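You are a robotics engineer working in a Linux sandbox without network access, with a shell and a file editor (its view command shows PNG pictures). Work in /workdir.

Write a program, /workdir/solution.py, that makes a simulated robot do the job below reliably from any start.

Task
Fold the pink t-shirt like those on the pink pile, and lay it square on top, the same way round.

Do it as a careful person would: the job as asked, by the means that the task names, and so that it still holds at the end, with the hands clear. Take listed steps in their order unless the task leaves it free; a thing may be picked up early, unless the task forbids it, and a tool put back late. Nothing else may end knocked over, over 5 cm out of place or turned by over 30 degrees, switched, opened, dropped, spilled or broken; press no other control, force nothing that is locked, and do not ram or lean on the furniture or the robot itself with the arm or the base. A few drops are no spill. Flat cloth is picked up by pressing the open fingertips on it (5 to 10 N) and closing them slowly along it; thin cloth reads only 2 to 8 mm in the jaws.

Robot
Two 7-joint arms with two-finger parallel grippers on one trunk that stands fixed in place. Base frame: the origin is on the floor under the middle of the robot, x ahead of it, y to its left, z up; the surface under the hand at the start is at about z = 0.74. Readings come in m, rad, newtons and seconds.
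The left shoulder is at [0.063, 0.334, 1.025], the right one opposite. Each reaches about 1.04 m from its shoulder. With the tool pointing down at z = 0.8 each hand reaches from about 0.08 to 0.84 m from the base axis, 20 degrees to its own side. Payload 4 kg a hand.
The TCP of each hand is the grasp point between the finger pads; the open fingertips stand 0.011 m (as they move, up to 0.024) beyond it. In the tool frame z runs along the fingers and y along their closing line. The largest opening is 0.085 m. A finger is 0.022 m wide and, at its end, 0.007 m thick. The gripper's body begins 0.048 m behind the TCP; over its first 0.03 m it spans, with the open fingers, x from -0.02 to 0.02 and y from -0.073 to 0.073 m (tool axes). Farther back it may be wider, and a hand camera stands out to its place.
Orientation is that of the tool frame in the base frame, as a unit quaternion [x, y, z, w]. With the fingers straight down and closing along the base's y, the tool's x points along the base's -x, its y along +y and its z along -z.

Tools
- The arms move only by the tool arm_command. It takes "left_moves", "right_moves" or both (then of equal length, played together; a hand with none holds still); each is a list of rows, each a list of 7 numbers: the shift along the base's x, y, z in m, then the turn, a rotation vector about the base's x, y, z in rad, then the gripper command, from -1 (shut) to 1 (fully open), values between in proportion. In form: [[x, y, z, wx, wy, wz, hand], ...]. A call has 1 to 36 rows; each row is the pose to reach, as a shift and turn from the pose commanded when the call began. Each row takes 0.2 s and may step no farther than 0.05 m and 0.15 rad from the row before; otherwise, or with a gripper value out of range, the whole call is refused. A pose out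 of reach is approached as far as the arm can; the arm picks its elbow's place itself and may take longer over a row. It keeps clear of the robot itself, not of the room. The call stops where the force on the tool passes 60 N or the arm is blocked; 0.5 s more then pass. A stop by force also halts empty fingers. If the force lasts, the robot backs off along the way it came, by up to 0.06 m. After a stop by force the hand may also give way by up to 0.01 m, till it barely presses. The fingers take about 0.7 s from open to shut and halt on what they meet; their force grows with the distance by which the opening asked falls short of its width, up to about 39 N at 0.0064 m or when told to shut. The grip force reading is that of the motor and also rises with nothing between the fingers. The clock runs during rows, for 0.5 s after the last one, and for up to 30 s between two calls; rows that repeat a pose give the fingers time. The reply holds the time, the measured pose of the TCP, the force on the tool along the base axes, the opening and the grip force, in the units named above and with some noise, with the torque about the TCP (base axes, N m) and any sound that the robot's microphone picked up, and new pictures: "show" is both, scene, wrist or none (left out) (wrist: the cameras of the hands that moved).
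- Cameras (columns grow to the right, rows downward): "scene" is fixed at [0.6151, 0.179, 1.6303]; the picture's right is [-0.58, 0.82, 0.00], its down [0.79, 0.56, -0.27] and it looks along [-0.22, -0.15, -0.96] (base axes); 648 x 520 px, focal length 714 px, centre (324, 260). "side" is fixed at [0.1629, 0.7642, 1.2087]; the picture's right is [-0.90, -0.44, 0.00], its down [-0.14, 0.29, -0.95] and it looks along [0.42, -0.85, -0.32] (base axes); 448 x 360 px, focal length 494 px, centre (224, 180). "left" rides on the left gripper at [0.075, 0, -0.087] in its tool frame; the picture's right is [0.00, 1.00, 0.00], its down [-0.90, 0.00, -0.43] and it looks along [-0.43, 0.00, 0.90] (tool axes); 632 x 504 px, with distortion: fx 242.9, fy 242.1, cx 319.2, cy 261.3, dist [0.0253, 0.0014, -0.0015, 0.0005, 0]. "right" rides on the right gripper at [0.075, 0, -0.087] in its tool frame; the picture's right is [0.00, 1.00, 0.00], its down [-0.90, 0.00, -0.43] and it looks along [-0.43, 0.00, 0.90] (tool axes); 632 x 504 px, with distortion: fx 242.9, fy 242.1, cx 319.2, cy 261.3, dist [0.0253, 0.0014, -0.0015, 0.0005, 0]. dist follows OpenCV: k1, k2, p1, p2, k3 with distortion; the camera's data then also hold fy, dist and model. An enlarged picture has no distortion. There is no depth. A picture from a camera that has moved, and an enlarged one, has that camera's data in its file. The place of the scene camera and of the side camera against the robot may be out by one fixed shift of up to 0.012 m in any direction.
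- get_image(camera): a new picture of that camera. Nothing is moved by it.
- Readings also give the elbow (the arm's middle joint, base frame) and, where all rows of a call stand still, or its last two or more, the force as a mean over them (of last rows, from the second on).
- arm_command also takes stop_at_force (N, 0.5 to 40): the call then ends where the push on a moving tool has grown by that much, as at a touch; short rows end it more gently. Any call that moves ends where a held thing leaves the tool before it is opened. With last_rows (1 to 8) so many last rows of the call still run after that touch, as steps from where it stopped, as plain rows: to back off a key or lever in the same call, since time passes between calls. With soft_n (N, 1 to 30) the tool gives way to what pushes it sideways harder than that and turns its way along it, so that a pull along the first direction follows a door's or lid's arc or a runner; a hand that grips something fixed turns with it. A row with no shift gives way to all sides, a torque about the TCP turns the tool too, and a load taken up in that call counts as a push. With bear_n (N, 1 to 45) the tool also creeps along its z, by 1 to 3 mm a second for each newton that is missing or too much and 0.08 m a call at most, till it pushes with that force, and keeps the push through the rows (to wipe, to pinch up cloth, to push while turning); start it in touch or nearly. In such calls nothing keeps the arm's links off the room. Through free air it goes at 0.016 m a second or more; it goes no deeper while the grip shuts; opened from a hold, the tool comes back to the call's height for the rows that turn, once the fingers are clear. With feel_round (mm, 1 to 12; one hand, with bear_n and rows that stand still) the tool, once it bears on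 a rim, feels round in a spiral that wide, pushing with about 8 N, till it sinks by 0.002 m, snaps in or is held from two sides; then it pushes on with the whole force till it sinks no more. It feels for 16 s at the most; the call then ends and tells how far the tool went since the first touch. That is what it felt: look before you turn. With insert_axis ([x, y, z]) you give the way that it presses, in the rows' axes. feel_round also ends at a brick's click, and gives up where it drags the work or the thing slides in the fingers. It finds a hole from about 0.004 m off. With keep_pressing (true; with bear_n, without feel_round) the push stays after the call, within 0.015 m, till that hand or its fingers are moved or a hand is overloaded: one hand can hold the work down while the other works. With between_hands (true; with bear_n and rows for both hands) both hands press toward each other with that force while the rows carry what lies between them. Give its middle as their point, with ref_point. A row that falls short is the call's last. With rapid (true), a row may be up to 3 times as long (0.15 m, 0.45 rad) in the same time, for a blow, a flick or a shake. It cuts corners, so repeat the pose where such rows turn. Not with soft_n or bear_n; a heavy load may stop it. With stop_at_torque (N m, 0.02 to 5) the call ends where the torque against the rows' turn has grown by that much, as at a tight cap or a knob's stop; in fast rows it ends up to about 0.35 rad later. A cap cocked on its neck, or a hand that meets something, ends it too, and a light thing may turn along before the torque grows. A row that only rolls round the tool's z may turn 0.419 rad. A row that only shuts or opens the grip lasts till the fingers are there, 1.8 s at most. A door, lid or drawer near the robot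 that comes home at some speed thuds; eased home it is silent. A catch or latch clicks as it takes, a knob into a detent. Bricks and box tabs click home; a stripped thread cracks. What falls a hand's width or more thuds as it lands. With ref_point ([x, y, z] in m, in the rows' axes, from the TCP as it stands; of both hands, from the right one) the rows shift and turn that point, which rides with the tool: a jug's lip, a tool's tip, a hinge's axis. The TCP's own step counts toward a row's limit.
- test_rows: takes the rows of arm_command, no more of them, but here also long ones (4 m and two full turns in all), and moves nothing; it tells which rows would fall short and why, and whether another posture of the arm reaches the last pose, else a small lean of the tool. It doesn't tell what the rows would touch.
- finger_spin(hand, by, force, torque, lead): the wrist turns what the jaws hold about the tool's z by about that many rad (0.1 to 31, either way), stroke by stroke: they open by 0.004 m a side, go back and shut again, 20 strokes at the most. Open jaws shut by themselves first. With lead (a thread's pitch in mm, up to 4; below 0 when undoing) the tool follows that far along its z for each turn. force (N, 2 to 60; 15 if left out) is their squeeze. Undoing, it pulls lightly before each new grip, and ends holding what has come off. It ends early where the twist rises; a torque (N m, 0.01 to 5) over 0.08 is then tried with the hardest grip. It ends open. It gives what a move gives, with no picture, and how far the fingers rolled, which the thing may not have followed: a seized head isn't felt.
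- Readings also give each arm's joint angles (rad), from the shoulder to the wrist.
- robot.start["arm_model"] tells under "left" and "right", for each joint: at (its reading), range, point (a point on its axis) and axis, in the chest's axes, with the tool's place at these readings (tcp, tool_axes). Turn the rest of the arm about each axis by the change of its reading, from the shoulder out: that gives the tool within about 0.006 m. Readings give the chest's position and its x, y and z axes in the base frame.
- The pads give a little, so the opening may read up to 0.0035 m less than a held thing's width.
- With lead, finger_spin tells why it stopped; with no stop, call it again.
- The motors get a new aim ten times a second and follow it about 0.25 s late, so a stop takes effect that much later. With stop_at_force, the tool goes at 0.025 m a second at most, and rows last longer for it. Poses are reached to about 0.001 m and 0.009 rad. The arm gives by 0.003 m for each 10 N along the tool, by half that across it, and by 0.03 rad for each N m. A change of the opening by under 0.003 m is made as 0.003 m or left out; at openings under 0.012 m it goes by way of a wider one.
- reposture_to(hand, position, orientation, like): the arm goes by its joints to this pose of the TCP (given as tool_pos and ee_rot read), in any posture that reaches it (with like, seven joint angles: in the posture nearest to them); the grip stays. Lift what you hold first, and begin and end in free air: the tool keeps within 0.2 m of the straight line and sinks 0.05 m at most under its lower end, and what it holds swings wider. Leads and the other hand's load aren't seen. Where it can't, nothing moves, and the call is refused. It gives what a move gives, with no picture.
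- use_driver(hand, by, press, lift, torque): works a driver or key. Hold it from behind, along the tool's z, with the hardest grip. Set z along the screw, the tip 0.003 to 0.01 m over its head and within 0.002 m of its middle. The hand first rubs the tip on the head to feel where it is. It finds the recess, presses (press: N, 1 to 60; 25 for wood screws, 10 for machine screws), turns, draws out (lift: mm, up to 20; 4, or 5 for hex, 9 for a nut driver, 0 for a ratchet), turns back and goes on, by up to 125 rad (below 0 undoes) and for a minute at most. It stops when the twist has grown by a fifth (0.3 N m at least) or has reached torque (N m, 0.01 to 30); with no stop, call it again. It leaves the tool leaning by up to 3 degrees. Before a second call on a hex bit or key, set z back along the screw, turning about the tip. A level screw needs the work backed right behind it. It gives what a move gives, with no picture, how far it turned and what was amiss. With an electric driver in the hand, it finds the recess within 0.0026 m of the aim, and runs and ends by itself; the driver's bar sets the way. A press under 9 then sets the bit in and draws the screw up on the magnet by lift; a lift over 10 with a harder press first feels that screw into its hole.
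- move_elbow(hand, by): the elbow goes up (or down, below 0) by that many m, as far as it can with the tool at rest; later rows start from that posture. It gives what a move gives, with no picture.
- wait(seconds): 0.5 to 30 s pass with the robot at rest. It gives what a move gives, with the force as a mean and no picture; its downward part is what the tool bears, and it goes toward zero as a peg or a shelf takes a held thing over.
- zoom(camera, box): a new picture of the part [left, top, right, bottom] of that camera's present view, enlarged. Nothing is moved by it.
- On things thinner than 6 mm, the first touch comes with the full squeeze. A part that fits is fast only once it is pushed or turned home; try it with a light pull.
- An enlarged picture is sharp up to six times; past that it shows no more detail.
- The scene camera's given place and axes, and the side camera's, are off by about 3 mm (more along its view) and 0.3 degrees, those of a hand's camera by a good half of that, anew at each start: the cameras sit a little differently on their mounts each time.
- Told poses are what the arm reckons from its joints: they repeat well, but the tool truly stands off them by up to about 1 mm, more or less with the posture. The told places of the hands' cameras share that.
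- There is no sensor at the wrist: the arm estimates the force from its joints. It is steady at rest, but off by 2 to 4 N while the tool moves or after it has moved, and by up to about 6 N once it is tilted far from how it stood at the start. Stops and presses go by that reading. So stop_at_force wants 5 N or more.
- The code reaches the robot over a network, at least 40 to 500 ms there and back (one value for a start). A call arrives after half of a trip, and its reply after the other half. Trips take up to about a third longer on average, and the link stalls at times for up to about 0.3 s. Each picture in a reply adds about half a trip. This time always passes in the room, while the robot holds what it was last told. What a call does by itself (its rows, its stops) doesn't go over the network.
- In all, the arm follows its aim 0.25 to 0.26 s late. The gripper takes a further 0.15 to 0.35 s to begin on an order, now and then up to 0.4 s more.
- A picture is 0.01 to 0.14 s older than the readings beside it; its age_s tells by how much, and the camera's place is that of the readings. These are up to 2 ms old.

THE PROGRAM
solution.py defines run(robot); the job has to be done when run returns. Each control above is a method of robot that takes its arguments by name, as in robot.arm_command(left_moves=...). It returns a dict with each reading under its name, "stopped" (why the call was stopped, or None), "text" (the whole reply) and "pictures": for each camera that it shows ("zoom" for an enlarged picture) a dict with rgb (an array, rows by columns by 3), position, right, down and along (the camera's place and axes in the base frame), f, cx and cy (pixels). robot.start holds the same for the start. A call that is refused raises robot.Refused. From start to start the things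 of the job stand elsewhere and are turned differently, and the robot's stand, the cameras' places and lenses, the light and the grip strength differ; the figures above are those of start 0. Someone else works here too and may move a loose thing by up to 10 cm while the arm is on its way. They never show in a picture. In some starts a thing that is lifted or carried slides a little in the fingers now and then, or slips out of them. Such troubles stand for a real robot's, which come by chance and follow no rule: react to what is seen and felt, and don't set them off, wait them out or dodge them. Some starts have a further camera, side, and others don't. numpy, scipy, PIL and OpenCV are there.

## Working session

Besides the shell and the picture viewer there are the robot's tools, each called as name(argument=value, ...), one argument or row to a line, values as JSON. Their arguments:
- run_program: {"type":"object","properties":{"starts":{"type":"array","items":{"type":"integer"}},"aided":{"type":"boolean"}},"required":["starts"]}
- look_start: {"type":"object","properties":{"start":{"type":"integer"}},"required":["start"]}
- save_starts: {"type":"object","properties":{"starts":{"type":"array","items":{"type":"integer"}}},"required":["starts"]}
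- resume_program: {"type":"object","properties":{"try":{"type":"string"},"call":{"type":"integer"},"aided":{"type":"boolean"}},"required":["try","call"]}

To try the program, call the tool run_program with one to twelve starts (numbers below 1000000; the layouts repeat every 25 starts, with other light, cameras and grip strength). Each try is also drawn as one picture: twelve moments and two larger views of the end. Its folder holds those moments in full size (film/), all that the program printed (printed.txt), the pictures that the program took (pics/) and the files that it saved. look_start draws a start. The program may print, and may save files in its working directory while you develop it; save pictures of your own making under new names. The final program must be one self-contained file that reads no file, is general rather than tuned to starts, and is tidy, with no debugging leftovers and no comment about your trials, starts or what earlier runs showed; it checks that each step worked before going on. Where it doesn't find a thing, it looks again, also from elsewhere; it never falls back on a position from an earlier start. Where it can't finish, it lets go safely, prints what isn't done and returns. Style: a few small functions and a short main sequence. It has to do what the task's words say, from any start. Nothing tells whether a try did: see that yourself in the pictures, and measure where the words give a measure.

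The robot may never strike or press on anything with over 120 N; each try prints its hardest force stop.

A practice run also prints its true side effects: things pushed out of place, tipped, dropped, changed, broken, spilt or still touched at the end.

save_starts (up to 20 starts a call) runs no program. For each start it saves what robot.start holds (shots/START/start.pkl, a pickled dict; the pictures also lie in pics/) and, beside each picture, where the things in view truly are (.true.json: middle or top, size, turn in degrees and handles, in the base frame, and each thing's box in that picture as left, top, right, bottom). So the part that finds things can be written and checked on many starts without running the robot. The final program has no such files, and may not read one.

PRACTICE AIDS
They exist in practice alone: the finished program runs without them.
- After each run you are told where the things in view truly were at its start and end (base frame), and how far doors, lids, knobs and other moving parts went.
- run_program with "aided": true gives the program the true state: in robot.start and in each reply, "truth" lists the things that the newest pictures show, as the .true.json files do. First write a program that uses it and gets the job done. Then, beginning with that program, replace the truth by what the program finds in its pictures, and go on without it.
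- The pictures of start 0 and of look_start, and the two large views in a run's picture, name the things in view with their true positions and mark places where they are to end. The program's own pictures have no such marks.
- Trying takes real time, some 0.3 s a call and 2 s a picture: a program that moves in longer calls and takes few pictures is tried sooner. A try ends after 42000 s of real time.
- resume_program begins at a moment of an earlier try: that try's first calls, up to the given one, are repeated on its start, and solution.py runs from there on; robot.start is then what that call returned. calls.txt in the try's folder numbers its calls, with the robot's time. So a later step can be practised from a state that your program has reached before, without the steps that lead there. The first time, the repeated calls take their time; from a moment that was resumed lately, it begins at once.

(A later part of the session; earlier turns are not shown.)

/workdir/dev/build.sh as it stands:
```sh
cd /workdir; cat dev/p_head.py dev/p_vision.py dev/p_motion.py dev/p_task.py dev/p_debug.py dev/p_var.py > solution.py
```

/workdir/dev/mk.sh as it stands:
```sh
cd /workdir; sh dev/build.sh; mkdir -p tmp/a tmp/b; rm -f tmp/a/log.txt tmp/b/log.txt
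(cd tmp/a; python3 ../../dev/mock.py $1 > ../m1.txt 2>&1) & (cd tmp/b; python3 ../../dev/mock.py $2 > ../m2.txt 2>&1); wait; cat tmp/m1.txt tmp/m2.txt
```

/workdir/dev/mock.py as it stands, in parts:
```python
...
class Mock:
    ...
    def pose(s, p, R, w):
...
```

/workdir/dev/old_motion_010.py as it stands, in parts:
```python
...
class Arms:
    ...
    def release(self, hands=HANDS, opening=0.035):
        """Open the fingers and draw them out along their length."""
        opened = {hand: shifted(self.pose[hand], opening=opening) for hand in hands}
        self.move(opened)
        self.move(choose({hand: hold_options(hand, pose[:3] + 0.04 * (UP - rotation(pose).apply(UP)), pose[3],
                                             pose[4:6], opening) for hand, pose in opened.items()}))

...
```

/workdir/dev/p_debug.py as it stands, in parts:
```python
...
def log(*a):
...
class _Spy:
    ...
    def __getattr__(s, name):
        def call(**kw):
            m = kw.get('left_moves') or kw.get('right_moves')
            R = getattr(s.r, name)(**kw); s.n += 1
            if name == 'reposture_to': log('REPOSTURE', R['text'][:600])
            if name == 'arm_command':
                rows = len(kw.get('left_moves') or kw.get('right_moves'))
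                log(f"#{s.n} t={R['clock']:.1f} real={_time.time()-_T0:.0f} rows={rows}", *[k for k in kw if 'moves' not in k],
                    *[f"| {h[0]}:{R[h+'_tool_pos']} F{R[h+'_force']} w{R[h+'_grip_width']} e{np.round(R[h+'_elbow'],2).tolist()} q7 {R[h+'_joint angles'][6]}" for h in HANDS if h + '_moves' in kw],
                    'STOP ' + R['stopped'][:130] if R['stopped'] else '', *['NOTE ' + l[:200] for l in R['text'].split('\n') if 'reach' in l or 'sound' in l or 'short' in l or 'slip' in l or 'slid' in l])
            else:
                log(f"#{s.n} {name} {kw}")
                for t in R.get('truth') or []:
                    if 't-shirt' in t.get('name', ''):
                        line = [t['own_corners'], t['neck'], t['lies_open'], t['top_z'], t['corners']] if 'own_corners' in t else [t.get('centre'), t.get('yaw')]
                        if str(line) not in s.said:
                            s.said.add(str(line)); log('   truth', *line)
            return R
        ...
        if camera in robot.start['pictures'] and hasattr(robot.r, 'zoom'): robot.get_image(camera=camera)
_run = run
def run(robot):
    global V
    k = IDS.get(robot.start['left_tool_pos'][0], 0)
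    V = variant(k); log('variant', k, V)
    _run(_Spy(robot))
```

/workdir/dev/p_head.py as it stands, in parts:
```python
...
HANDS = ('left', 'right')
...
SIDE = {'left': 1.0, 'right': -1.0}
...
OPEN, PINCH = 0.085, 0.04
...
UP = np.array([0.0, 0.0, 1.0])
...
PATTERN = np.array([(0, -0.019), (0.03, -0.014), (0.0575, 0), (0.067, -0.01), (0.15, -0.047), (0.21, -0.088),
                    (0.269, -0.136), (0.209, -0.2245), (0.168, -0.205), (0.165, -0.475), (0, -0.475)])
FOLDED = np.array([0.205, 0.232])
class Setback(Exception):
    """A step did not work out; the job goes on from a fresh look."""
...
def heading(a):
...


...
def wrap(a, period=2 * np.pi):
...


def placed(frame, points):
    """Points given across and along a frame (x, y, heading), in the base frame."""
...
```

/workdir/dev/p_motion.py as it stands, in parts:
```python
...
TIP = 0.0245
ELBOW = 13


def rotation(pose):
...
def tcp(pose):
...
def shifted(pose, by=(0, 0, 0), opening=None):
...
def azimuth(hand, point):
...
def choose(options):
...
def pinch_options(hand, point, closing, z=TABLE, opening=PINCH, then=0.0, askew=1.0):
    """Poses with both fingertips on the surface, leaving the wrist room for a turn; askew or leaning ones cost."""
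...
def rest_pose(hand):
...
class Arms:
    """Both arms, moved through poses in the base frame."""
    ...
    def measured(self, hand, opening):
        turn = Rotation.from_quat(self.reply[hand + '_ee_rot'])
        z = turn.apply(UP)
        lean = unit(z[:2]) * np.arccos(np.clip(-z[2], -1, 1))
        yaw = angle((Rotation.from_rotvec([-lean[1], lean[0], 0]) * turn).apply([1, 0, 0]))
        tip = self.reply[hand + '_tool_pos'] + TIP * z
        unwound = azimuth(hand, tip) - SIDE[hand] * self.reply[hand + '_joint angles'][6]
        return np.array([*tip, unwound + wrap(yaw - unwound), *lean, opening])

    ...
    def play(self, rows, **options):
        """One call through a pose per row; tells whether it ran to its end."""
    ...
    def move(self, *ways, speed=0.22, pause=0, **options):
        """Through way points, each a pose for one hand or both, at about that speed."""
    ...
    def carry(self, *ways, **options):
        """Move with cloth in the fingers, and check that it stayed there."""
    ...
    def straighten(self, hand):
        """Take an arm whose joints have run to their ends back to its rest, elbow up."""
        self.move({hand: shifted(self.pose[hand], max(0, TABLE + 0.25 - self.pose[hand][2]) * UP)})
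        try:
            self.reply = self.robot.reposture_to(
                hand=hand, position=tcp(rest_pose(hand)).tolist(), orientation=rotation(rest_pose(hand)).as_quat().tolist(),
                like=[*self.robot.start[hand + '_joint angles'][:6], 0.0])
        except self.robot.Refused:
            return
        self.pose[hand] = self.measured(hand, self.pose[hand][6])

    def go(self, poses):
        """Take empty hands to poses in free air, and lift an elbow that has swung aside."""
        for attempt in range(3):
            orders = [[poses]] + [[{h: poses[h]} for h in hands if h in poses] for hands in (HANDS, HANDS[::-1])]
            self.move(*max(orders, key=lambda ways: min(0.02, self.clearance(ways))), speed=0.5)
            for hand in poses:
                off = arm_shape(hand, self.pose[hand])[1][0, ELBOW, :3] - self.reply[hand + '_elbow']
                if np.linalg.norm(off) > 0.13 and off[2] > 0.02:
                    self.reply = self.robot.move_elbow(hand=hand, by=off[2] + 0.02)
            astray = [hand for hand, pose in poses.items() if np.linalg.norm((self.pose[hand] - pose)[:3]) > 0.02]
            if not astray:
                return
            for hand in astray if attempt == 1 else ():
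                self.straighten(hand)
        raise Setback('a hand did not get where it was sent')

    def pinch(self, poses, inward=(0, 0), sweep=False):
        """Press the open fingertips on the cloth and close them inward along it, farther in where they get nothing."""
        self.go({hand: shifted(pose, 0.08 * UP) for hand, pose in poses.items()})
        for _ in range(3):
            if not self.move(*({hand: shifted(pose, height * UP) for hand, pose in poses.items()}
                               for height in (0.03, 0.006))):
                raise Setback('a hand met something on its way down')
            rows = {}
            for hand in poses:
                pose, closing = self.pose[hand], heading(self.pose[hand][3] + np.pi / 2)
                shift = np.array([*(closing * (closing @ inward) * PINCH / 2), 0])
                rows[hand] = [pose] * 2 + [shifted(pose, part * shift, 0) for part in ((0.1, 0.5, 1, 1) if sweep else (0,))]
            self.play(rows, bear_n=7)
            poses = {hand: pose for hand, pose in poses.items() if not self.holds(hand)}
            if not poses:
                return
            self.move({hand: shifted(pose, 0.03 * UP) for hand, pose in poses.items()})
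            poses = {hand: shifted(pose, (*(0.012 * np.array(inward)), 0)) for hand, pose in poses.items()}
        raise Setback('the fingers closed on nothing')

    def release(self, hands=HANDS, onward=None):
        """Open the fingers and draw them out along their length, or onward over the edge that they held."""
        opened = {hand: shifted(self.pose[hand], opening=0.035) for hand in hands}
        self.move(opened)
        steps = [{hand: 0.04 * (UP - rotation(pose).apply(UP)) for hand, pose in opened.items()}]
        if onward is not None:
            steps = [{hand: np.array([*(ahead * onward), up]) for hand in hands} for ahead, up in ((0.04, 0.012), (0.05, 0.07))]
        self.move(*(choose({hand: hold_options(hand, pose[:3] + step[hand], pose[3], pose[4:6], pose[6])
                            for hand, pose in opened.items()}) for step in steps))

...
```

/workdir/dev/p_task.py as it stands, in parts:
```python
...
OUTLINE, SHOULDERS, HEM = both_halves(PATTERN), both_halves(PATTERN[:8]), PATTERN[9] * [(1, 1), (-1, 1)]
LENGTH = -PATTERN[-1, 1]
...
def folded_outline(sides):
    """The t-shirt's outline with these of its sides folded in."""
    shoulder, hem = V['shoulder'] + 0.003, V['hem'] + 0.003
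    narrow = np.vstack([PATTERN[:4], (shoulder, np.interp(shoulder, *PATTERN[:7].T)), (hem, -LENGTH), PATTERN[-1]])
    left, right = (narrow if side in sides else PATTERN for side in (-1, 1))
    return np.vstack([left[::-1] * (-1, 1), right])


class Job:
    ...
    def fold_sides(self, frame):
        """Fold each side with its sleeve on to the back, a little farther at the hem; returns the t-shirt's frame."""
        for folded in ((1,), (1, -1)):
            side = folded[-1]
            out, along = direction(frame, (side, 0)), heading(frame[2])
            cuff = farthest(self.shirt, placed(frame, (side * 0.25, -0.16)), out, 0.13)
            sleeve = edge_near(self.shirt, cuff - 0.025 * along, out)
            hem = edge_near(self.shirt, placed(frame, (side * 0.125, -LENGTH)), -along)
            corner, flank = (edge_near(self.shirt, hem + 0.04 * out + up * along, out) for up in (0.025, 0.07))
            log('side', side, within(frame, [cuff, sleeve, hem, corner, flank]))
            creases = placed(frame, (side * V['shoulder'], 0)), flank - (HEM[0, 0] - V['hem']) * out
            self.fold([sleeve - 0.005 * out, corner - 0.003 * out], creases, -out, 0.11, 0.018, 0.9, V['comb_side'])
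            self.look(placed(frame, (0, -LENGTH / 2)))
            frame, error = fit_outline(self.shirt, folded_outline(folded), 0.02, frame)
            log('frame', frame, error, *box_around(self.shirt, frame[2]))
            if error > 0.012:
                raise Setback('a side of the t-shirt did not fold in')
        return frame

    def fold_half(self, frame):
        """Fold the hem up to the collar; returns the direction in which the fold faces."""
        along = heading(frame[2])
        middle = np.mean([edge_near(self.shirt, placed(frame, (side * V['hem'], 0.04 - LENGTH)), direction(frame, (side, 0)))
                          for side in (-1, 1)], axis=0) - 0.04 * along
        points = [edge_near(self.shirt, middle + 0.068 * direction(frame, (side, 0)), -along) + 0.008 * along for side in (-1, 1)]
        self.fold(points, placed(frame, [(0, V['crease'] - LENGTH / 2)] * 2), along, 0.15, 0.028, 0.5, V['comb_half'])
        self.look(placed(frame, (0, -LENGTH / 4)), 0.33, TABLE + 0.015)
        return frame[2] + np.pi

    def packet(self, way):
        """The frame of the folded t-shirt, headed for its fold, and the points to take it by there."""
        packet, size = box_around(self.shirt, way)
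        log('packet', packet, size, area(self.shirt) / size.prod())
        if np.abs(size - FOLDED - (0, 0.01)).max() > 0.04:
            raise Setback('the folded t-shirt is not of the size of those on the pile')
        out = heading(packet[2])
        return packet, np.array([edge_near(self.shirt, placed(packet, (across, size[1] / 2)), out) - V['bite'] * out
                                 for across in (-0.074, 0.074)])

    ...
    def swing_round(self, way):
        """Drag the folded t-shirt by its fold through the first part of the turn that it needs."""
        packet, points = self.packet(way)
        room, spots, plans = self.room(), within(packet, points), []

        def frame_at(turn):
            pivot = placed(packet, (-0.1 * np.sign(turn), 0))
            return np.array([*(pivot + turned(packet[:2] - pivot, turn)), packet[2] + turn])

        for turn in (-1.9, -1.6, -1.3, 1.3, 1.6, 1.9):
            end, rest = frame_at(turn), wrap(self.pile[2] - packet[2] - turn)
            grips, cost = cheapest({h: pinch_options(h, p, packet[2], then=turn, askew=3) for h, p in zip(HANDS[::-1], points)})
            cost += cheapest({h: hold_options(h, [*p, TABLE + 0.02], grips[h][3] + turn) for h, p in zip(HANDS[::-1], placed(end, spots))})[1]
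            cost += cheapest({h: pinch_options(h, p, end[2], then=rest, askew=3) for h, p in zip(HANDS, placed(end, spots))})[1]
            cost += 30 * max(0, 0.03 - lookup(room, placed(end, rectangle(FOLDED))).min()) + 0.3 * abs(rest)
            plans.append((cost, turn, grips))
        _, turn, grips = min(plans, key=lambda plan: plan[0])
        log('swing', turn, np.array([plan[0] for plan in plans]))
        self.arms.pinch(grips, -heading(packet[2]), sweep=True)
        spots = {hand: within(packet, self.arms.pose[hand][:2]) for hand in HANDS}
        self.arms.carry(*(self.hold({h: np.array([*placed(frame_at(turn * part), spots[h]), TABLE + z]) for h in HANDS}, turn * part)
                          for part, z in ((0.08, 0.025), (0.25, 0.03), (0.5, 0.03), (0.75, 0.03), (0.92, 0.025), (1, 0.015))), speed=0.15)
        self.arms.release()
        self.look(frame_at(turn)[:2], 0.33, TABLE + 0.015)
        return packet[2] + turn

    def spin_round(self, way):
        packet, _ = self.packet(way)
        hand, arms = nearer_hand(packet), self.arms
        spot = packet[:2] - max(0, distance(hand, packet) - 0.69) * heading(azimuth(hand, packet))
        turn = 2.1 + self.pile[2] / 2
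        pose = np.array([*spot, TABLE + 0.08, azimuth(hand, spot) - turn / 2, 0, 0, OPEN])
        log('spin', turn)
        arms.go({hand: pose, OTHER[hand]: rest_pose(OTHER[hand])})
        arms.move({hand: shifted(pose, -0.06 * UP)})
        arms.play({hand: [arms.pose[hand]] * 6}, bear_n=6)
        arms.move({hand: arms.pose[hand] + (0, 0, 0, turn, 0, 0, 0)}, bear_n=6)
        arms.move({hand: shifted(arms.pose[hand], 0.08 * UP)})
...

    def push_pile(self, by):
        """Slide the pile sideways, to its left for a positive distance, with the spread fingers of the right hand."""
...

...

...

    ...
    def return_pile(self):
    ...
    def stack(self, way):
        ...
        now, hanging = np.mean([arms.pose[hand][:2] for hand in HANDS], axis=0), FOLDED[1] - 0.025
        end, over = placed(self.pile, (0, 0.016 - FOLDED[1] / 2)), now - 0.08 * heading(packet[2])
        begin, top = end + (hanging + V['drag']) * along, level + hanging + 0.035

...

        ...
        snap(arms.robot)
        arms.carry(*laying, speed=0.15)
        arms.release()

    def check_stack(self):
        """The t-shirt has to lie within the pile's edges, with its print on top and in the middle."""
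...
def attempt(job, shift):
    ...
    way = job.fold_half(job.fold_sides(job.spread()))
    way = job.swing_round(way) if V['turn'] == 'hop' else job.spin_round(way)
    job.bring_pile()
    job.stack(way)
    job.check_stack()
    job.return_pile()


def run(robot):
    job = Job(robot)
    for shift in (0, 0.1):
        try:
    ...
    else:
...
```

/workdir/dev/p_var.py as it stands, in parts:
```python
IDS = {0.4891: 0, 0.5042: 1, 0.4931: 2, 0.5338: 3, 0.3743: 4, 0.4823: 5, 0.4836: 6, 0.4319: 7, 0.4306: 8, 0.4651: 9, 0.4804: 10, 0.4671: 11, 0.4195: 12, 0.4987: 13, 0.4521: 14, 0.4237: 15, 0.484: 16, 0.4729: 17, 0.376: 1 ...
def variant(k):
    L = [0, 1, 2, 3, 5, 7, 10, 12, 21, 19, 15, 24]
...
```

```bash
cd /workdir && awk '/^stack/,0' runs/011_start24/log.txt | grep -v truth | sed -E 's/F\[[^]]*\] //g; s/real=[0-9]+ //' | cut -c1-230; python3 - <<'E'
import pickle
s=pickle.load(open('/workdir/shots/24/start.pkl','rb'))
for h in ('left','right'):
    m=s['arm_model'][h]
    print(h, s[h+'_joint angles'])
    for j in (m['joints'] if isinstance(m,dict) and 'joints' in m else m): print('  ',j)
E
ls dev
```

```text
stack 2.042
#98 t=228.9 rows=36 | l:[0.719, -0.2369, 1.0418] w0.0062 e[0.34, 0.12, 1.26] q7 -1.861 | r:[0.7243, -0.4021, 1.0521] w0.0047 e[0.38, -0.28, 1.3] q7 -1.023 
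#99 t=230.0 rows=1 | l:[0.7209, -0.2374, 1.048] w0.0062 e[0.35, 0.12, 1.25] q7 -1.892 | r:[0.7242, -0.4024, 1.0522] w0.0047 e[0.38, -0.28, 1.3] q7 -1.023 
#100 get_image {'camera': 'side'}
#101 get_image {'camera': 'scene'}
#102 t=235.5 rows=14 | l:[0.4505, -0.2452, 0.8297] w0.0062 e[0.08, -0.01, 1.27] q7 -2.328 | r:[0.4506, -0.4035, 0.8281] w0.0047 e[0.26, -0.3, 1.39] q7 0.927 
#103 t=237.1 rows=1 | l:[0.4503, -0.2451, 0.8305] w0.0355 e[0.08, -0.01, 1.27] q7 -2.316 | r:[0.4507, -0.4033, 0.8282] w0.0347 e[0.26, -0.3, 1.39] q7 0.925 
#104 t=239.1 rows=2 | l:[0.4301, -0.2353, 0.9037] w0.0355 e[0.05, 0.02, 1.31] q7 -2.33 | r:[0.4317, -0.4086, 0.903] w0.0347 e[0.16, -0.35, 1.43] q7 0.251 
#105 t=244.1 rows=15 rapid | l:[0.5327, -0.036, 1.124] w0.085 e[0.35, 0.23, 1.31] q7 0.609 | r:[0.5631, -0.4211, 1.1219] w0.085 e[0.28, -0.29, 1.38] q7 -1.108 
#106 get_image {'camera': 'left'}
#107 get_image {'camera': 'right'}
#108 t=248.9 rows=10 rapid | l:[0.4234, 0.62, 1.1057] w0.085 e[0.13, 0.51, 1.4] q7 -0.227 | r:[0.5626, -0.3416, 1.0917] w0.085 e[0.29, -0.2, 1.36] q7 -2.676 
#109 move_elbow {'hand': 'right', 'by': np.float64(0.06773038027294918)}
#110 get_image {'camera': 'right'}
#111 get_image {'camera': 'left'}
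check [-0.11, -0.134] [0.126, 0.126] [-0.012, -0.016] 0.051 0.004
#112 t=255.6 rows=1 | l:[0.4216, 0.6216, 1.1047] w0.0347 e[0.13, 0.51, 1.4] q7 -0.222 
#113 t=256.8 rows=2 | l:[0.4216, 0.6216, 1.185] w0.0347 e[0.15, 0.51, 1.4] q7 -0.18 
#114 t=258.7 rows=1 rapid | l:[0.4216, 0.6218, 1.1049] w0.085 e[0.13, 0.51, 1.4] q7 -0.22 
#115 t=261.3 rows=1 | r:[0.5625, -0.3405, 1.0914] w0.0347 e[0.25, -0.31, 1.4] q7 -3.046 
#116 t=262.6 rows=2 | r:[0.5621, -0.3405, 1.1715] w0.0347 e[0.27, -0.29, 1.39] q7 -2.967 
#117 t=265.0 rows=4 rapid | r:[0.4218, -0.6175, 1.1016] w0.085 e[0.23, -0.37, 1.41] q7 -2.815 
left [-0.578, 0.459, -1.433, 1.478, 0.454, 1.592, 2.311]
   at
   range
   point
   axis
   slides
   tcp
   tool_axes
right [-0.613, 0.595, -1.26, 1.59, 0.572, 1.382, 2.435]
   at
   range
   point
   axis
   slides
   tcp
   tool_axes
base.py
build.sh
e1.py
e2.py
e3.py
end.py
fing.py
geo.py
hang.py
hangtruth.py
ids.txt
last.py
lays.py
look.py
mk.sh
mock.py
mont.py
old_motion_008.py
old_motion_010.py
old_task_007.py
old_task_008.py
old_task_009.py
old_task_010.py
old_vision_010.py
p_debug.py
p_head.py
p_motion.py
p_task.py
p_var.py
p_vision.py
pk.py
seq.py
stages.py
t1.py
t10.py
t2.py
t3.py
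t4.py
t5.py
t6.py
t7.py
t8.py
t9.py
truth.py
v.py
```

```bash
cd /workdir && python3 - <<'E'
import pickle, numpy as np
s=pickle.load(open('/workdir/shots/24/start.pkl','rb'))
for h in ('left','right'):
    m=s['arm_model'][h]
    for k,v in m.items(): print(h,k,np.round(v,3).tolist() if k!='slides' else v)
for n in range(0,25,3):
    s=pickle.load(open(f'/workdir/shots/{n}/start.pkl','rb')); print(n,s['left_joint angles'],s['right_joint angles'])
E
head -c 1500 runs/011_start24/calls.txt
```

```text
left at [-0.577, 0.459, -1.433, 1.478, 0.454, 1.592, 2.312]
left range [[-3.054, 3.054], [-2.199, 2.199], [-3.054, 3.054], [0.035, 2.531], [-3.054, 3.054], [-2.042, 2.042], [-3.054, 3.054]]
left point [[0.06, 0.33, -0.128], [0.057, 0.334, 0.0], [0.132, 0.391, 0.189], [0.206, 0.438, 0.38], [0.342, 0.28, 0.388], [0.413, 0.202, 0.39], [0.413, 0.202, 0.222]]
left axis [[0.0, 0.0, -1.0], [-0.546, 0.838, 0.0], [0.371, 0.242, 0.897], [0.669, 0.6, -0.439], [0.675, -0.737, 0.022], [0.738, 0.675, 0.0], [0.001, -0.0, -1.0]]
left slides [False, False, False, False, False, False, False]
left tcp [0.414, 0.202, 0.08]
left tool_axes [[-1.0, -0.0, -0.001], [-0.0, 1.0, -0.0], [0.001, -0.0, -1.0]]
right at [-0.613, 0.594, -1.26, 1.589, 0.573, 1.382, 2.434]
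right range [[-3.054, 3.054], [-2.199, 2.199], [-3.054, 3.054], [0.035, 2.531], [-3.054, 3.054], [-2.042, 2.042], [-3.054, 3.054]]
right point [[0.06, -0.33, -0.128], [0.057, -0.334, 0.0], [0.15, -0.407, 0.174], [0.243, -0.471, 0.352], [0.396, -0.333, 0.316], [0.475, -0.265, 0.297], [0.474, -0.265, 0.129]]
right axis [[0.0, 0.0, 1.0], [0.575, 0.818, 0.0], [-0.458, 0.322, -0.828], [-0.469, 0.704, 0.533], [-0.746, -0.639, 0.187], [-0.65, 0.76, 0.0], [-0.0, -0.001, 1.0]]
right slides [False, False, False, False, False, False, False]
right tcp [0.474, -0.265, -0.013]
right tool_axes [[-1.0, -0.0, -0.0], [-0.0, 1.0, 0.001], [0.0, 0.001, -1.0]]
0 [0.586, 0.436, 1.133, 1.466, -0.394, 1.487, -2.601] [0.757, 0.304, -0.012, 1.37, 0.003, 1.468, 2.374]
3 [0.171, 0.599, -0.529, 1.183, 0.29, 1.431, 2.482] [0.145, 0.606, 0.864, 1.323, -0.454, 1.414, -2.443]
6 [-0.548, 0.585, -1.265, 1.463, 0.555, 1.496, 2.433] [-0.222, 0.555, -0.859, 1.449, 0.424, 1.33, 2.478]
9 [-0.621, 0.482, -1.115, 1.616, 0.443, 1.323, 2.583] [0.026, 0.386, -0.691, 1.436, 0.246, 1.407, 2.421]
12 [-1.025, 0.613, -1.693, 1.567, 0.609, 1.644, 2.501] [0.73, 0.342, -0.063, 1.504, 0.023, 1.297, 2.347]
15 [-0.049, 0.241, -0.567, 1.482, 0.126, 1.457, 2.618] [0.04, 0.576, -0.628, 1.293, 0.333, 1.375, 2.487]
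18 [0.784, 0.354, -0.002, 1.503, 0.0, 1.283, 2.358] [-0.838, 0.504, -1.424, 1.494, 0.499, 1.566, 2.574]
21 [0.67, 0.918, -0.286, 0.524, 0.229, 1.716, 2.33] [0.108, 0.276, 0.747, 1.464, -0.188, 1.473, -2.503]
24 [-0.578, 0.459, -1.433, 1.478, 0.454, 1.592, 2.311] [-0.613, 0.595, -1.26, 1.59, 0.572, 1.382, 2.435]
1 3.4 s arm_command
2 3.7 s get_image
3 4.2 s get_image
4 6.5 s arm_command
5 6.9 s get_image
6 7.5 s get_image
7 11.0 s arm_command
8 11.4 s get_image
9 11.9 s get_image
10 16.8 s arm_command
11 17.2 s get_image
12 17.7 s get_image
13 19.3 s arm_command
14 21.9 s arm_command
15 23.4 s arm_command
16 29.6 s arm_command
17 33.0 s arm_command
18 38.0 s arm_command
19 38.4 s get_image
20 40.3 s arm_command
21 41.7 s arm_command
22 48.0 s arm_command
23 50.4 s arm_command
24 53.3 s arm_command
25 57.1 s arm_command
26 58.7 s arm_command
27 60.2 s arm_command
28 62.7 s arm_command
29 63.0 s get_image
30 63.6 s get_image
31 67.2 s arm_command
32 67.6 s get_image
33 68.1 s get_image
34 72.2 s arm_command
35 74.4 s arm_command
36 77.1 s arm_command
37 80.6 s arm_command
38 84.8 s arm_command
39 86.5 s arm_command
40 88.5 s arm_command
41 91.3 s arm_command
42 91.7 s get_image
43 92.2 s get_image
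44 95.5 s arm_command
45 96.9 s arm_command
46 103.2 s arm_command
47 106.2 s arm_command
48 108.0 s arm_command
49 109.4 s arm_command
50 111.8 s arm_command
51 112.1 s get_image
52 112.7 s get_image
53 117.1 s arm_command
54 119.9 s move_elbow
55 121.5 s arm_command
56 123.6 s arm_command
57 127.6 s arm_command
58 129.7 s arm_command
59 131.4 s arm_command
60 134.6 s arm_command
61 135.0 s get_image
62 135.5 s get_image
63 139.6 s arm_command
64 141.0 s arm_command
65 143.1 s arm_command
66 147.0 s arm_command
67 148.7 s arm_command
68 150.3 s arm_command
69 153.4 s arm_command
70 153.7 s g
```

```bash
cd /workdir && cp solution.py dev/solution_011.py && cat > dev/e4.py <<'E'

def run(robot):
    arms = Arms(robot)
    def st(tag, h):
        R = arms.reply
        print(tag, h, 't', R['clock'], 'q', np.round(R[h + '_joint angles'], 1).tolist(), 'e', np.round(R[h + '_elbow'], 2).tolist())
    def reset(h):
        t = arms.reply['clock']
        arms.reply = robot.reposture_to(hand=h, position=tcp(rest_pose(h)).tolist(), orientation=rotation(rest_pose(h)).as_quat().tolist(), like=[-0.68, 0.4, 0, 1.25, 0, 1.5, 0])
        arms.pose[h] = arms.measured(h, OPEN)
    arms.go({h: rest_pose(h) for h in HANDS}); st('rest', 'left'); st('rest', 'right')
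    h = 'left'
    A = np.array([0.65, 0.09, 1.07, -np.pi / 2, 0, 0, OPEN]); B = np.array([0.535, -0.02, 0.9, 1.5, 0, 0, OPEN])
    for mode in ('rapid', 'slow', 'roll first', 'roll last', 'roll rapid'):
        reset(h)
        if mode == 'rapid': st('reset', h)
        arms.move({h: A}, speed=0.5); st(' A', h)
        if mode == 'rapid': arms.move({h: B}, speed=0.5)
        if mode == 'slow': arms.move({h: B})
        if mode == 'roll first':
            P = A.copy(); P[3] = B[3]; arms.play({h: list(np.linspace(A, P, 9)[1:])}); st('  rolled', h); arms.move({h: B}, speed=0.5)
        if mode == 'roll last':
            P = B.copy(); P[3] = A[3]; arms.move({h: P}, speed=0.5); arms.play({h: list(np.linspace(P, B, 9)[1:])})
        if mode == 'roll rapid':
            P = A.copy(); P[3] = B[3]; arms.move({h: P}, {h: B}, speed=0.5)
        st(mode, h)
        arms.move({h: shifted(arms.pose[h], 0.15 * UP)})
E
cat dev/p_head.py dev/p_vision.py dev/p_motion.py dev/e4.py > solution.py
```

```text
(no output)
```

run_program(
  starts=[21],
  aided=true,
)

```text
start 21: the program crashed; ended at 44 s after 12 calls; force stops 0; side effects: none; picture: runs/012_start21/film.png
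truly, at the start (base frame, m): pink t-shirt middle [0.435, -0.467, 0.766], its own corners (two of the hem, then the upper outer ends) [[0.39, -0.447, 0.742], [0.442, -0.481, 0.767], [0.345, -0.379, 0.742], [0.406, -0.55, 0.741]], the middle of its top edge [0.514, -0.369, 0.743], 20% lying open; folded pink t-shirt middle [0.4, -0.796, 0.771], turned -81.0 degrees; folded pink t-shirt middle [0.412, -0.784, 0.75], turned -84.0 degrees
truly, at the end (base frame, m): pink t-shirt middle [0.435, -0.467, 0.766], its own corners (two of the hem, then the upper outer ends) [[0.39, -0.447, 0.742], [0.442, -0.481, 0.767], [0.345, -0.379, 0.742], [0.406, -0.55, 0.741]], the middle of its top edge [0.514, -0.369, 0.743], 20% lying open; folded pink t-shirt middle [0.4, -0.796, 0.771], turned -81.0 degrees; folded pink t-shirt middle [0.412, -0.784, 0.75], turned -84.0 degrees
rest left t 4.5 q [-0.3, 0.4, 0.6, 1.2, -0.2, 1.6, 0.3] e [0.21, 0.38, 1.41]
rest right t 4.5 q [-0.5, 0.4, 0.3, 1.2, -0.1, 1.6, 0.2] e [0.19, -0.4, 1.42]
reset left t 7.8 q [-0.7, 0.4, -0.0, 1.2, 0.0, 1.6, 0.1] e [0.17, 0.43, 1.42]
 A left t 11.5 q [0.4, 1.0, -0.4, 0.1, 0.4, 2.1, 1.1] e [0.39, 0.21, 1.25]
rapid left t 15.2 q [1.0, 0.8, 0.8, 1.1, -0.6, 1.4, -1.8] e [0.24, 0.07, 1.3]
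 A left t 26.5 q [0.4, 1.0, -0.2, 0.1, 0.2, 2.1, 1.1] e [0.39, 0.21, 1.25]
slow left t 31.5 q [0.8, 0.8, 0.3, 1.1, -0.2, 1.3, -2.0] e [0.28, 0.13, 1.33]
 A left t 43.5 q [0.4, 1.0, -0.2, 0.1, 0.2, 2.1, 1.1] e [0.39, 0.21, 1.26]
Traceback (most recent call last):
  File "solution.py", line 546, in run
    P = A.copy(); P[3] = B[3]; arms.play({h: list(np.linspace(A, P, 9)[1:])}); st('  rolled', h); arms.move({h: B}, speed=0.5)
                               ~~~~~~~~~^^^^^^^^^^^^^^^^^^^^^^^^^^^^^^^^^^^^^
  File "solution.py", line 423, in play
    self.reply = self.robot.arm_command(**moves, **options)
                 ~~~~~~~~~~~~~~~~~~~~~~^^^^^^^^^^^^^^^^^^^^
Refused: row 1 steps farther than a row can; nothing moved
```

```bash
cd /workdir && sed -i 's/A = np.array(\[0.65, 0.09, 1.07/A = np.array([0.56, 0.1, 1.06/' dev/e4.py && cat dev/p_head.py dev/p_vision.py dev/p_motion.py dev/e4.py > solution.py
```

```text
(no output)
```

run_program(
  starts=[21],
  aided=true,
)

```text
start 21: the program ran to its end; ended at 81 s after 23 calls; force stops 0; side effects: none; picture: runs/013_start21/film.png
truly, at the start (base frame, m): pink t-shirt middle [0.435, -0.467, 0.766], its own corners (two of the hem, then the upper outer ends) [[0.39, -0.447, 0.742], [0.442, -0.481, 0.767], [0.345, -0.379, 0.742], [0.406, -0.55, 0.741]], the middle of its top edge [0.514, -0.369, 0.743], 20% lying open; folded pink t-shirt middle [0.4, -0.796, 0.771], turned -81.0 degrees; folded pink t-shirt middle [0.412, -0.784, 0.75], turned -84.0 degrees
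truly, at the end (base frame, m): pink t-shirt middle [0.435, -0.467, 0.766], its own corners (two of the hem, then the upper outer ends) [[0.39, -0.447, 0.742], [0.442, -0.481, 0.767], [0.345, -0.379, 0.742], [0.406, -0.55, 0.741]], the middle of its top edge [0.514, -0.369, 0.743], 20% lying open; folded pink t-shirt middle [0.4, -0.796, 0.771], turned -81.0 degrees; folded pink t-shirt middle [0.412, -0.784, 0.75], turned -84.0 degrees
rest left t 4.5 q [-0.3, 0.4, 0.6, 1.2, -0.2, 1.6, 0.3] e [0.22, 0.38, 1.41]
rest right t 4.5 q [-0.5, 0.4, 0.3, 1.2, -0.1, 1.6, 0.2] e [0.19, -0.41, 1.42]
reset left t 7.8 q [-0.7, 0.4, -0.0, 1.2, 0.0, 1.6, 0.1] e [0.17, 0.43, 1.42]
 A left t 10.2 q [0.2, 0.7, -0.6, 0.9, 0.4, 1.7, 0.9] e [0.32, 0.29, 1.36]
rapid left t 13.9 q [1.0, 0.8, 0.7, 1.1, -0.5, 1.4, -1.8] e [0.24, 0.07, 1.3]
 A left t 24.3 q [0.2, 0.7, -0.6, 0.9, 0.4, 1.7, 0.9] e [0.31, 0.29, 1.36]
slow left t 29.4 q [0.7, 0.8, 0.1, 1.1, -0.1, 1.3, -2.1] e [0.29, 0.15, 1.33]
 A left t 41.1 q [0.2, 0.7, -0.6, 0.9, 0.4, 1.7, 0.9] e [0.31, 0.29, 1.36]
  rolled left t 45.3 q [0.8, 0.7, 0.8, 0.9, -0.5, 1.7, -1.6] e [0.25, 0.15, 1.35]
roll first left t 46.5 q [1.0, 0.8, 0.8, 1.1, -0.6, 1.4, -1.8] e [0.24, 0.07, 1.3]
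 A left t 57.7 q [0.2, 0.7, -0.6, 0.9, 0.4, 1.7, 0.9] e [0.31, 0.29, 1.36]
roll last left t 62.9 q [1.1, 0.9, 1.1, 1.1, -0.8, 1.5, -1.6] e [0.23, 0.03, 1.27]
 A left t 74.6 q [0.2, 0.7, -0.6, 0.9, 0.4, 1.7, 0.9] e [0.31, 0.29, 1.36]
roll rapid left t 78.9 q [0.8, 0.8, 0.3, 1.1, -0.2, 1.3, -2.0] e [0.27, 0.13, 1.33]
```

```bash
cd /workdir && cp dev/p_task.py dev/old_task_011.py && cp dev/p_motion.py dev/old_motion_011.py && python3 - <<'E'
import re
def sub(path, pairs):
    s=open(path).read()
    for a,b in pairs:
        assert s.count(a)==1,(s.count(a),a)
        s=s.replace(a,b)
    open(path,'w').write(s)
sub('dev/p_motion.py',[
("ELBOW = 13\n","ELBOW = 13\nELBOW_UP = [-0.68, 0.4, 0.0, 1.25, 0.0, 1.5, 0.0]\n"),
("unwound = azimuth(hand, tip) - SIDE[hand] * self.reply[hand + '_joint angles'][6]","unwound = azimuth(hand, tip) - SIDE[hand] * sum(self.reply[hand + '_joint angles'][4::2])"),
("like=[*self.robot.start[hand + '_joint angles'][:6], 0.0])","like=ELBOW_UP)"),
('''        for attempt in range(3):
            orders''','''        for hand in poses:
            if abs(self.reply[hand + '_joint angles'][4]) > 1.9:
                self.straighten(hand)
        for attempt in range(3):
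            orders'''),
("(closing @ inward) * PINCH / 2), 0])","(closing @ inward) * pose[6] / 2), 0])"),
("def release(self, hands=HANDS, onward=None):","def release(self, hands=HANDS, onward=None, opening=0.035):"),
("shifted(self.pose[hand], opening=0.035)","shifted(self.pose[hand], opening=opening)"),
])
s=open('dev/p_task.py').read()
a=s.index('    def spin_round'); b=s.index('    def push_pile'); s=s[:a]+s[b:]
open('dev/p_task.py','w').write(s)
sub('dev/p_task.py',[
('''    shoulder, hem = V['shoulder'] + 0.003, V['hem'] + 0.003
    narrow = np.vstack([PATTERN[:4], (shoulder, np.interp(shoulder, *PATTERN[:7].T)), (hem, -LENGTH), PATTERN[-1]])
    left, right = (narrow if side in sides else PATTERN for side in (-1, 1))
    return np.vstack([left[::-1] * (-1, 1), right])
''','''    halves = {side: PATTERN for side in (-1, 1)}
    for side in sides:
        shoulder, hem = V['shoulder'][side] + 0.003, V['hem'][side] + 0.003
        halves[side] = np.vstack([PATTERN[:4], (shoulder, np.interp(shoulder, *PATTERN[:7].T)), (hem, -LENGTH), PATTERN[-1]])
    return np.vstack([halves[-1][::-1] * (-1, 1), halves[1]])
'''),
("(side * V['shoulder'], 0)), flank - (HEM[0, 0] - V['hem']) * out","(side * V['shoulder'][side], 0)), flank - (HEM[0, 0] - V['hem'][side]) * out"),
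("(side * V['hem'], 0.04 - LENGTH)","(side * V['hem'][side], 0.04 - LENGTH)"),
("middle + 0.068 * direction","middle + 0.062 * direction"),
("0.018, 0.9, V['comb_side'])","0.018, 0.9, False)"),
("0.028, 0.5, V['comb_half'])","0.028, 0.5, False)"),
("def packet(self, way):","def packet(self, way, bite=0.008, apart=0.074):"),
("- V['bite'] * out\n                                 for across in (-0.074, 0.074)])","- bite * out\n                                 for across in (-apart, apart)])"),
('''        packet, points = self.packet(way)
        turn = wrap(self.pile[2] - packet[2])
        arms.pinch(choose({h: pinch_options(h, p, packet[2], then=turn, askew=3) for h, p in zip(HANDS, points)}),
                   -heading(packet[2]), sweep=True)
''','''        packet, points = self.packet(way, V['inner'] - V['opening'] / 2, V['apart'])
        turn, inward = wrap(self.pile[2] - packet[2]), -heading(packet[2])
        grips = choose({h: pinch_options(h, p, packet[2], opening=V['opening'], then=turn, askew=3) for h, p in zip(HANDS, points)})
        arms.pinch({h: grip + (0, 0, V['tilt'] * V['opening'] / 2, 0, *(V['tilt'] * inward), 0) for h, grip in grips.items()}, inward, sweep=True)
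        log('grip', *[arms.reply[h + '_grip_width'] for h in HANDS], *[arms.pose[h][4:6] for h in HANDS])
'''),
("placed(self.pile, (0, 0.016 - FOLDED[1] / 2))","placed(self.pile, (-0.004, V['inner'] - 0.003 - FOLDED[1] / 2))"),
("(hanging + V['drag'])","(hanging + 0.04)"),
('''        arms.carry(*laying, speed=0.15)
        arms.release()''','''        arms.carry(*laying, speed=0.15)
        arms.release(opening=V['release'])'''),
("way = job.swing_round(way) if V['turn'] == 'hop' else job.spin_round(way)","way = job.swing_round(way)"),
('''    job.check_stack()
    job.return_pile()''','''    job.check_stack()
    next_variant()
    job.return_pile()'''),
("for shift in (0, 0.1):","for shift in (0, 0.1, -0.1):"),
])
sub('dev/p_debug.py',[
("""q7 {R[h+'_joint angles'][6]}""","""q {np.round(R[h+'_joint angles'],1).tolist()}"""),
('''    global V
    k = IDS.get(robot.start['left_tool_pos'][0], 0)
    V = variant(k); log('variant', k, V)
''','''    global V, _K, _N
    _K, _N = IDS.get(robot.start['left_tool_pos'][0], 0), 0
    V = variant(_K, 0); log('variant', _K, V)
'''),
("_run = run\n",'''def next_variant():
    global V, _N
    _N += 1
    if _N < REPEAT:
        V = variant(_K, _N); log('variant', _K, V)
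        raise Setback('forced redo')
_run = run
'''),
])
s=open('dev/p_var.py').read(); s=s[:s.index('def variant')]+'''REPEAT = 2
def variant(k, n):
    L = [0, 1, 2, 4, 5, 7, 9, 11, 13, 18, 22, 24]
    i = (L.index(k) if k in L else 1) + 12 * n
    opening, inner, tilt = [(0.04, 0.028, 0.0), (0.05, 0.036, 0.0), (0.04, 0.028, 0.2), (0.05, 0.036, 0.2)][(i + n) % 4]
    return dict(shoulder=[{1: 0.092, -1: 0.086}, {1: 0.088, -1: 0.083}][i // 4 % 2], hem=[{1: 0.085, -1: 0.079}, {1: 0.082, -1: 0.071}][i // 8 % 2],
                crease=[0.012, 0.02][i % 3 == 1], opening=opening, inner=inner, tilt=tilt, apart=[0.074, 0.064][(i // 2 + i // 4) % 2],
                lay=[0.3, 0.6, 0.9][i % 3 if n == 0 else (i + 1) % 3], release=[0.035, 0.024][(i + i // 4) % 2])
'''
open('dev/p_var.py','w').write(s)
s=open('dev/mock.py').read(); a=s.index('_spin = '); b=s.index('_plan = '); s=s[:a]+'M.REPEAT = 1\n'+s[b:]; open('dev/mock.py','w').write(s)
E
sh dev/mk.sh "0 4" "21 11" | grep -v q7
```

```text
== start 0
The t-shirt lies folded on the pile.
   pile err [0.12 0.33] clock 164 stage 8 pics 33 cpu 15
== start 4
   !! stage 0 t 6.6 slack -0.026 gap 0.173 [ 0.42 -0.31  1.14] [ 0.42 -0.62  1.08]
   !! stage 3 t 64.4 slack -0.001 gap 0.01 [ 0.4  -0.32  0.82] [ 0.69 -0.41  0.82]
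   !! stage 6 t 115.8 slack -0.006 gap 0.041 [ 0.65 -0.09  0.75] [ 0.65 -0.23  0.75]
   pushed 0.27
   !! stage 7 t 141.2 slack -0.011 gap 0.031 [0.56 0.   0.83] [0.68 0.04 0.83]
   pushed -0.27021000605678464
The t-shirt lies folded on the pile.
   pile err [ 0.2  -0.14] clock 187 stage 8 pics 33 cpu 17
== start 21
   !! stage 0 t 6.8 slack -0.035 gap 0.127 [ 0.35 -0.28  1.14] [ 0.42 -0.62  1.08]
   !! stage 1 t 43.6 slack -0.011 gap 0.129 [0.33 0.09 1.16] [ 0.33 -0.29  1.17]
   !! stage 5 t 93.0 slack -0.009 gap 0.031 [ 0.25 -0.05  0.83] [ 0.25 -0.16  0.82]
   pushed 0.17
   !! stage 7 t 140.4 slack -0.013 gap 0.041 [0.47 0.12 0.83] [0.61 0.11 0.82]
   !! stage 7 t 153.6 slack 0.014 gap -0.024 [ 0.28 -0.57  0.81] [ 0.3  -0.71  0.81]
   !! stage 8 t 159.6 slack 0.021 gap -0.026 [ 0.34 -0.26  1.1 ] [ 0.37 -0.71  1.1 ]
   !! stage 8 t 163.4 slack -0.031 gap 0.186 [0.42 0.62 1.08] [ 0.37 -0.63  1.07]
   !! stage 8 t 166.2 slack -0.013 gap 0.488 [0.42 0.62 1.08] [ 0.35 -0.48  0.87]
   pushed -0.17014509430943459
The t-shirt lies folded on the pile.
   pile err [-0.02 -0.18] clock 186 stage 8 pics 33 cpu 15
== start 11
   !! stage 0 t 6.2 slack -0.018 gap 0.411 [0.39 0.1  1.14] [ 0.42 -0.62  1.08]
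The t-shirt lies folded on the pile.
   pile err [0.08 0.43] clock 163 stage 8 pics 31 cpu 16
```

```bash
cd /workdir && sh dev/build.sh
```

```text
(no output)
```

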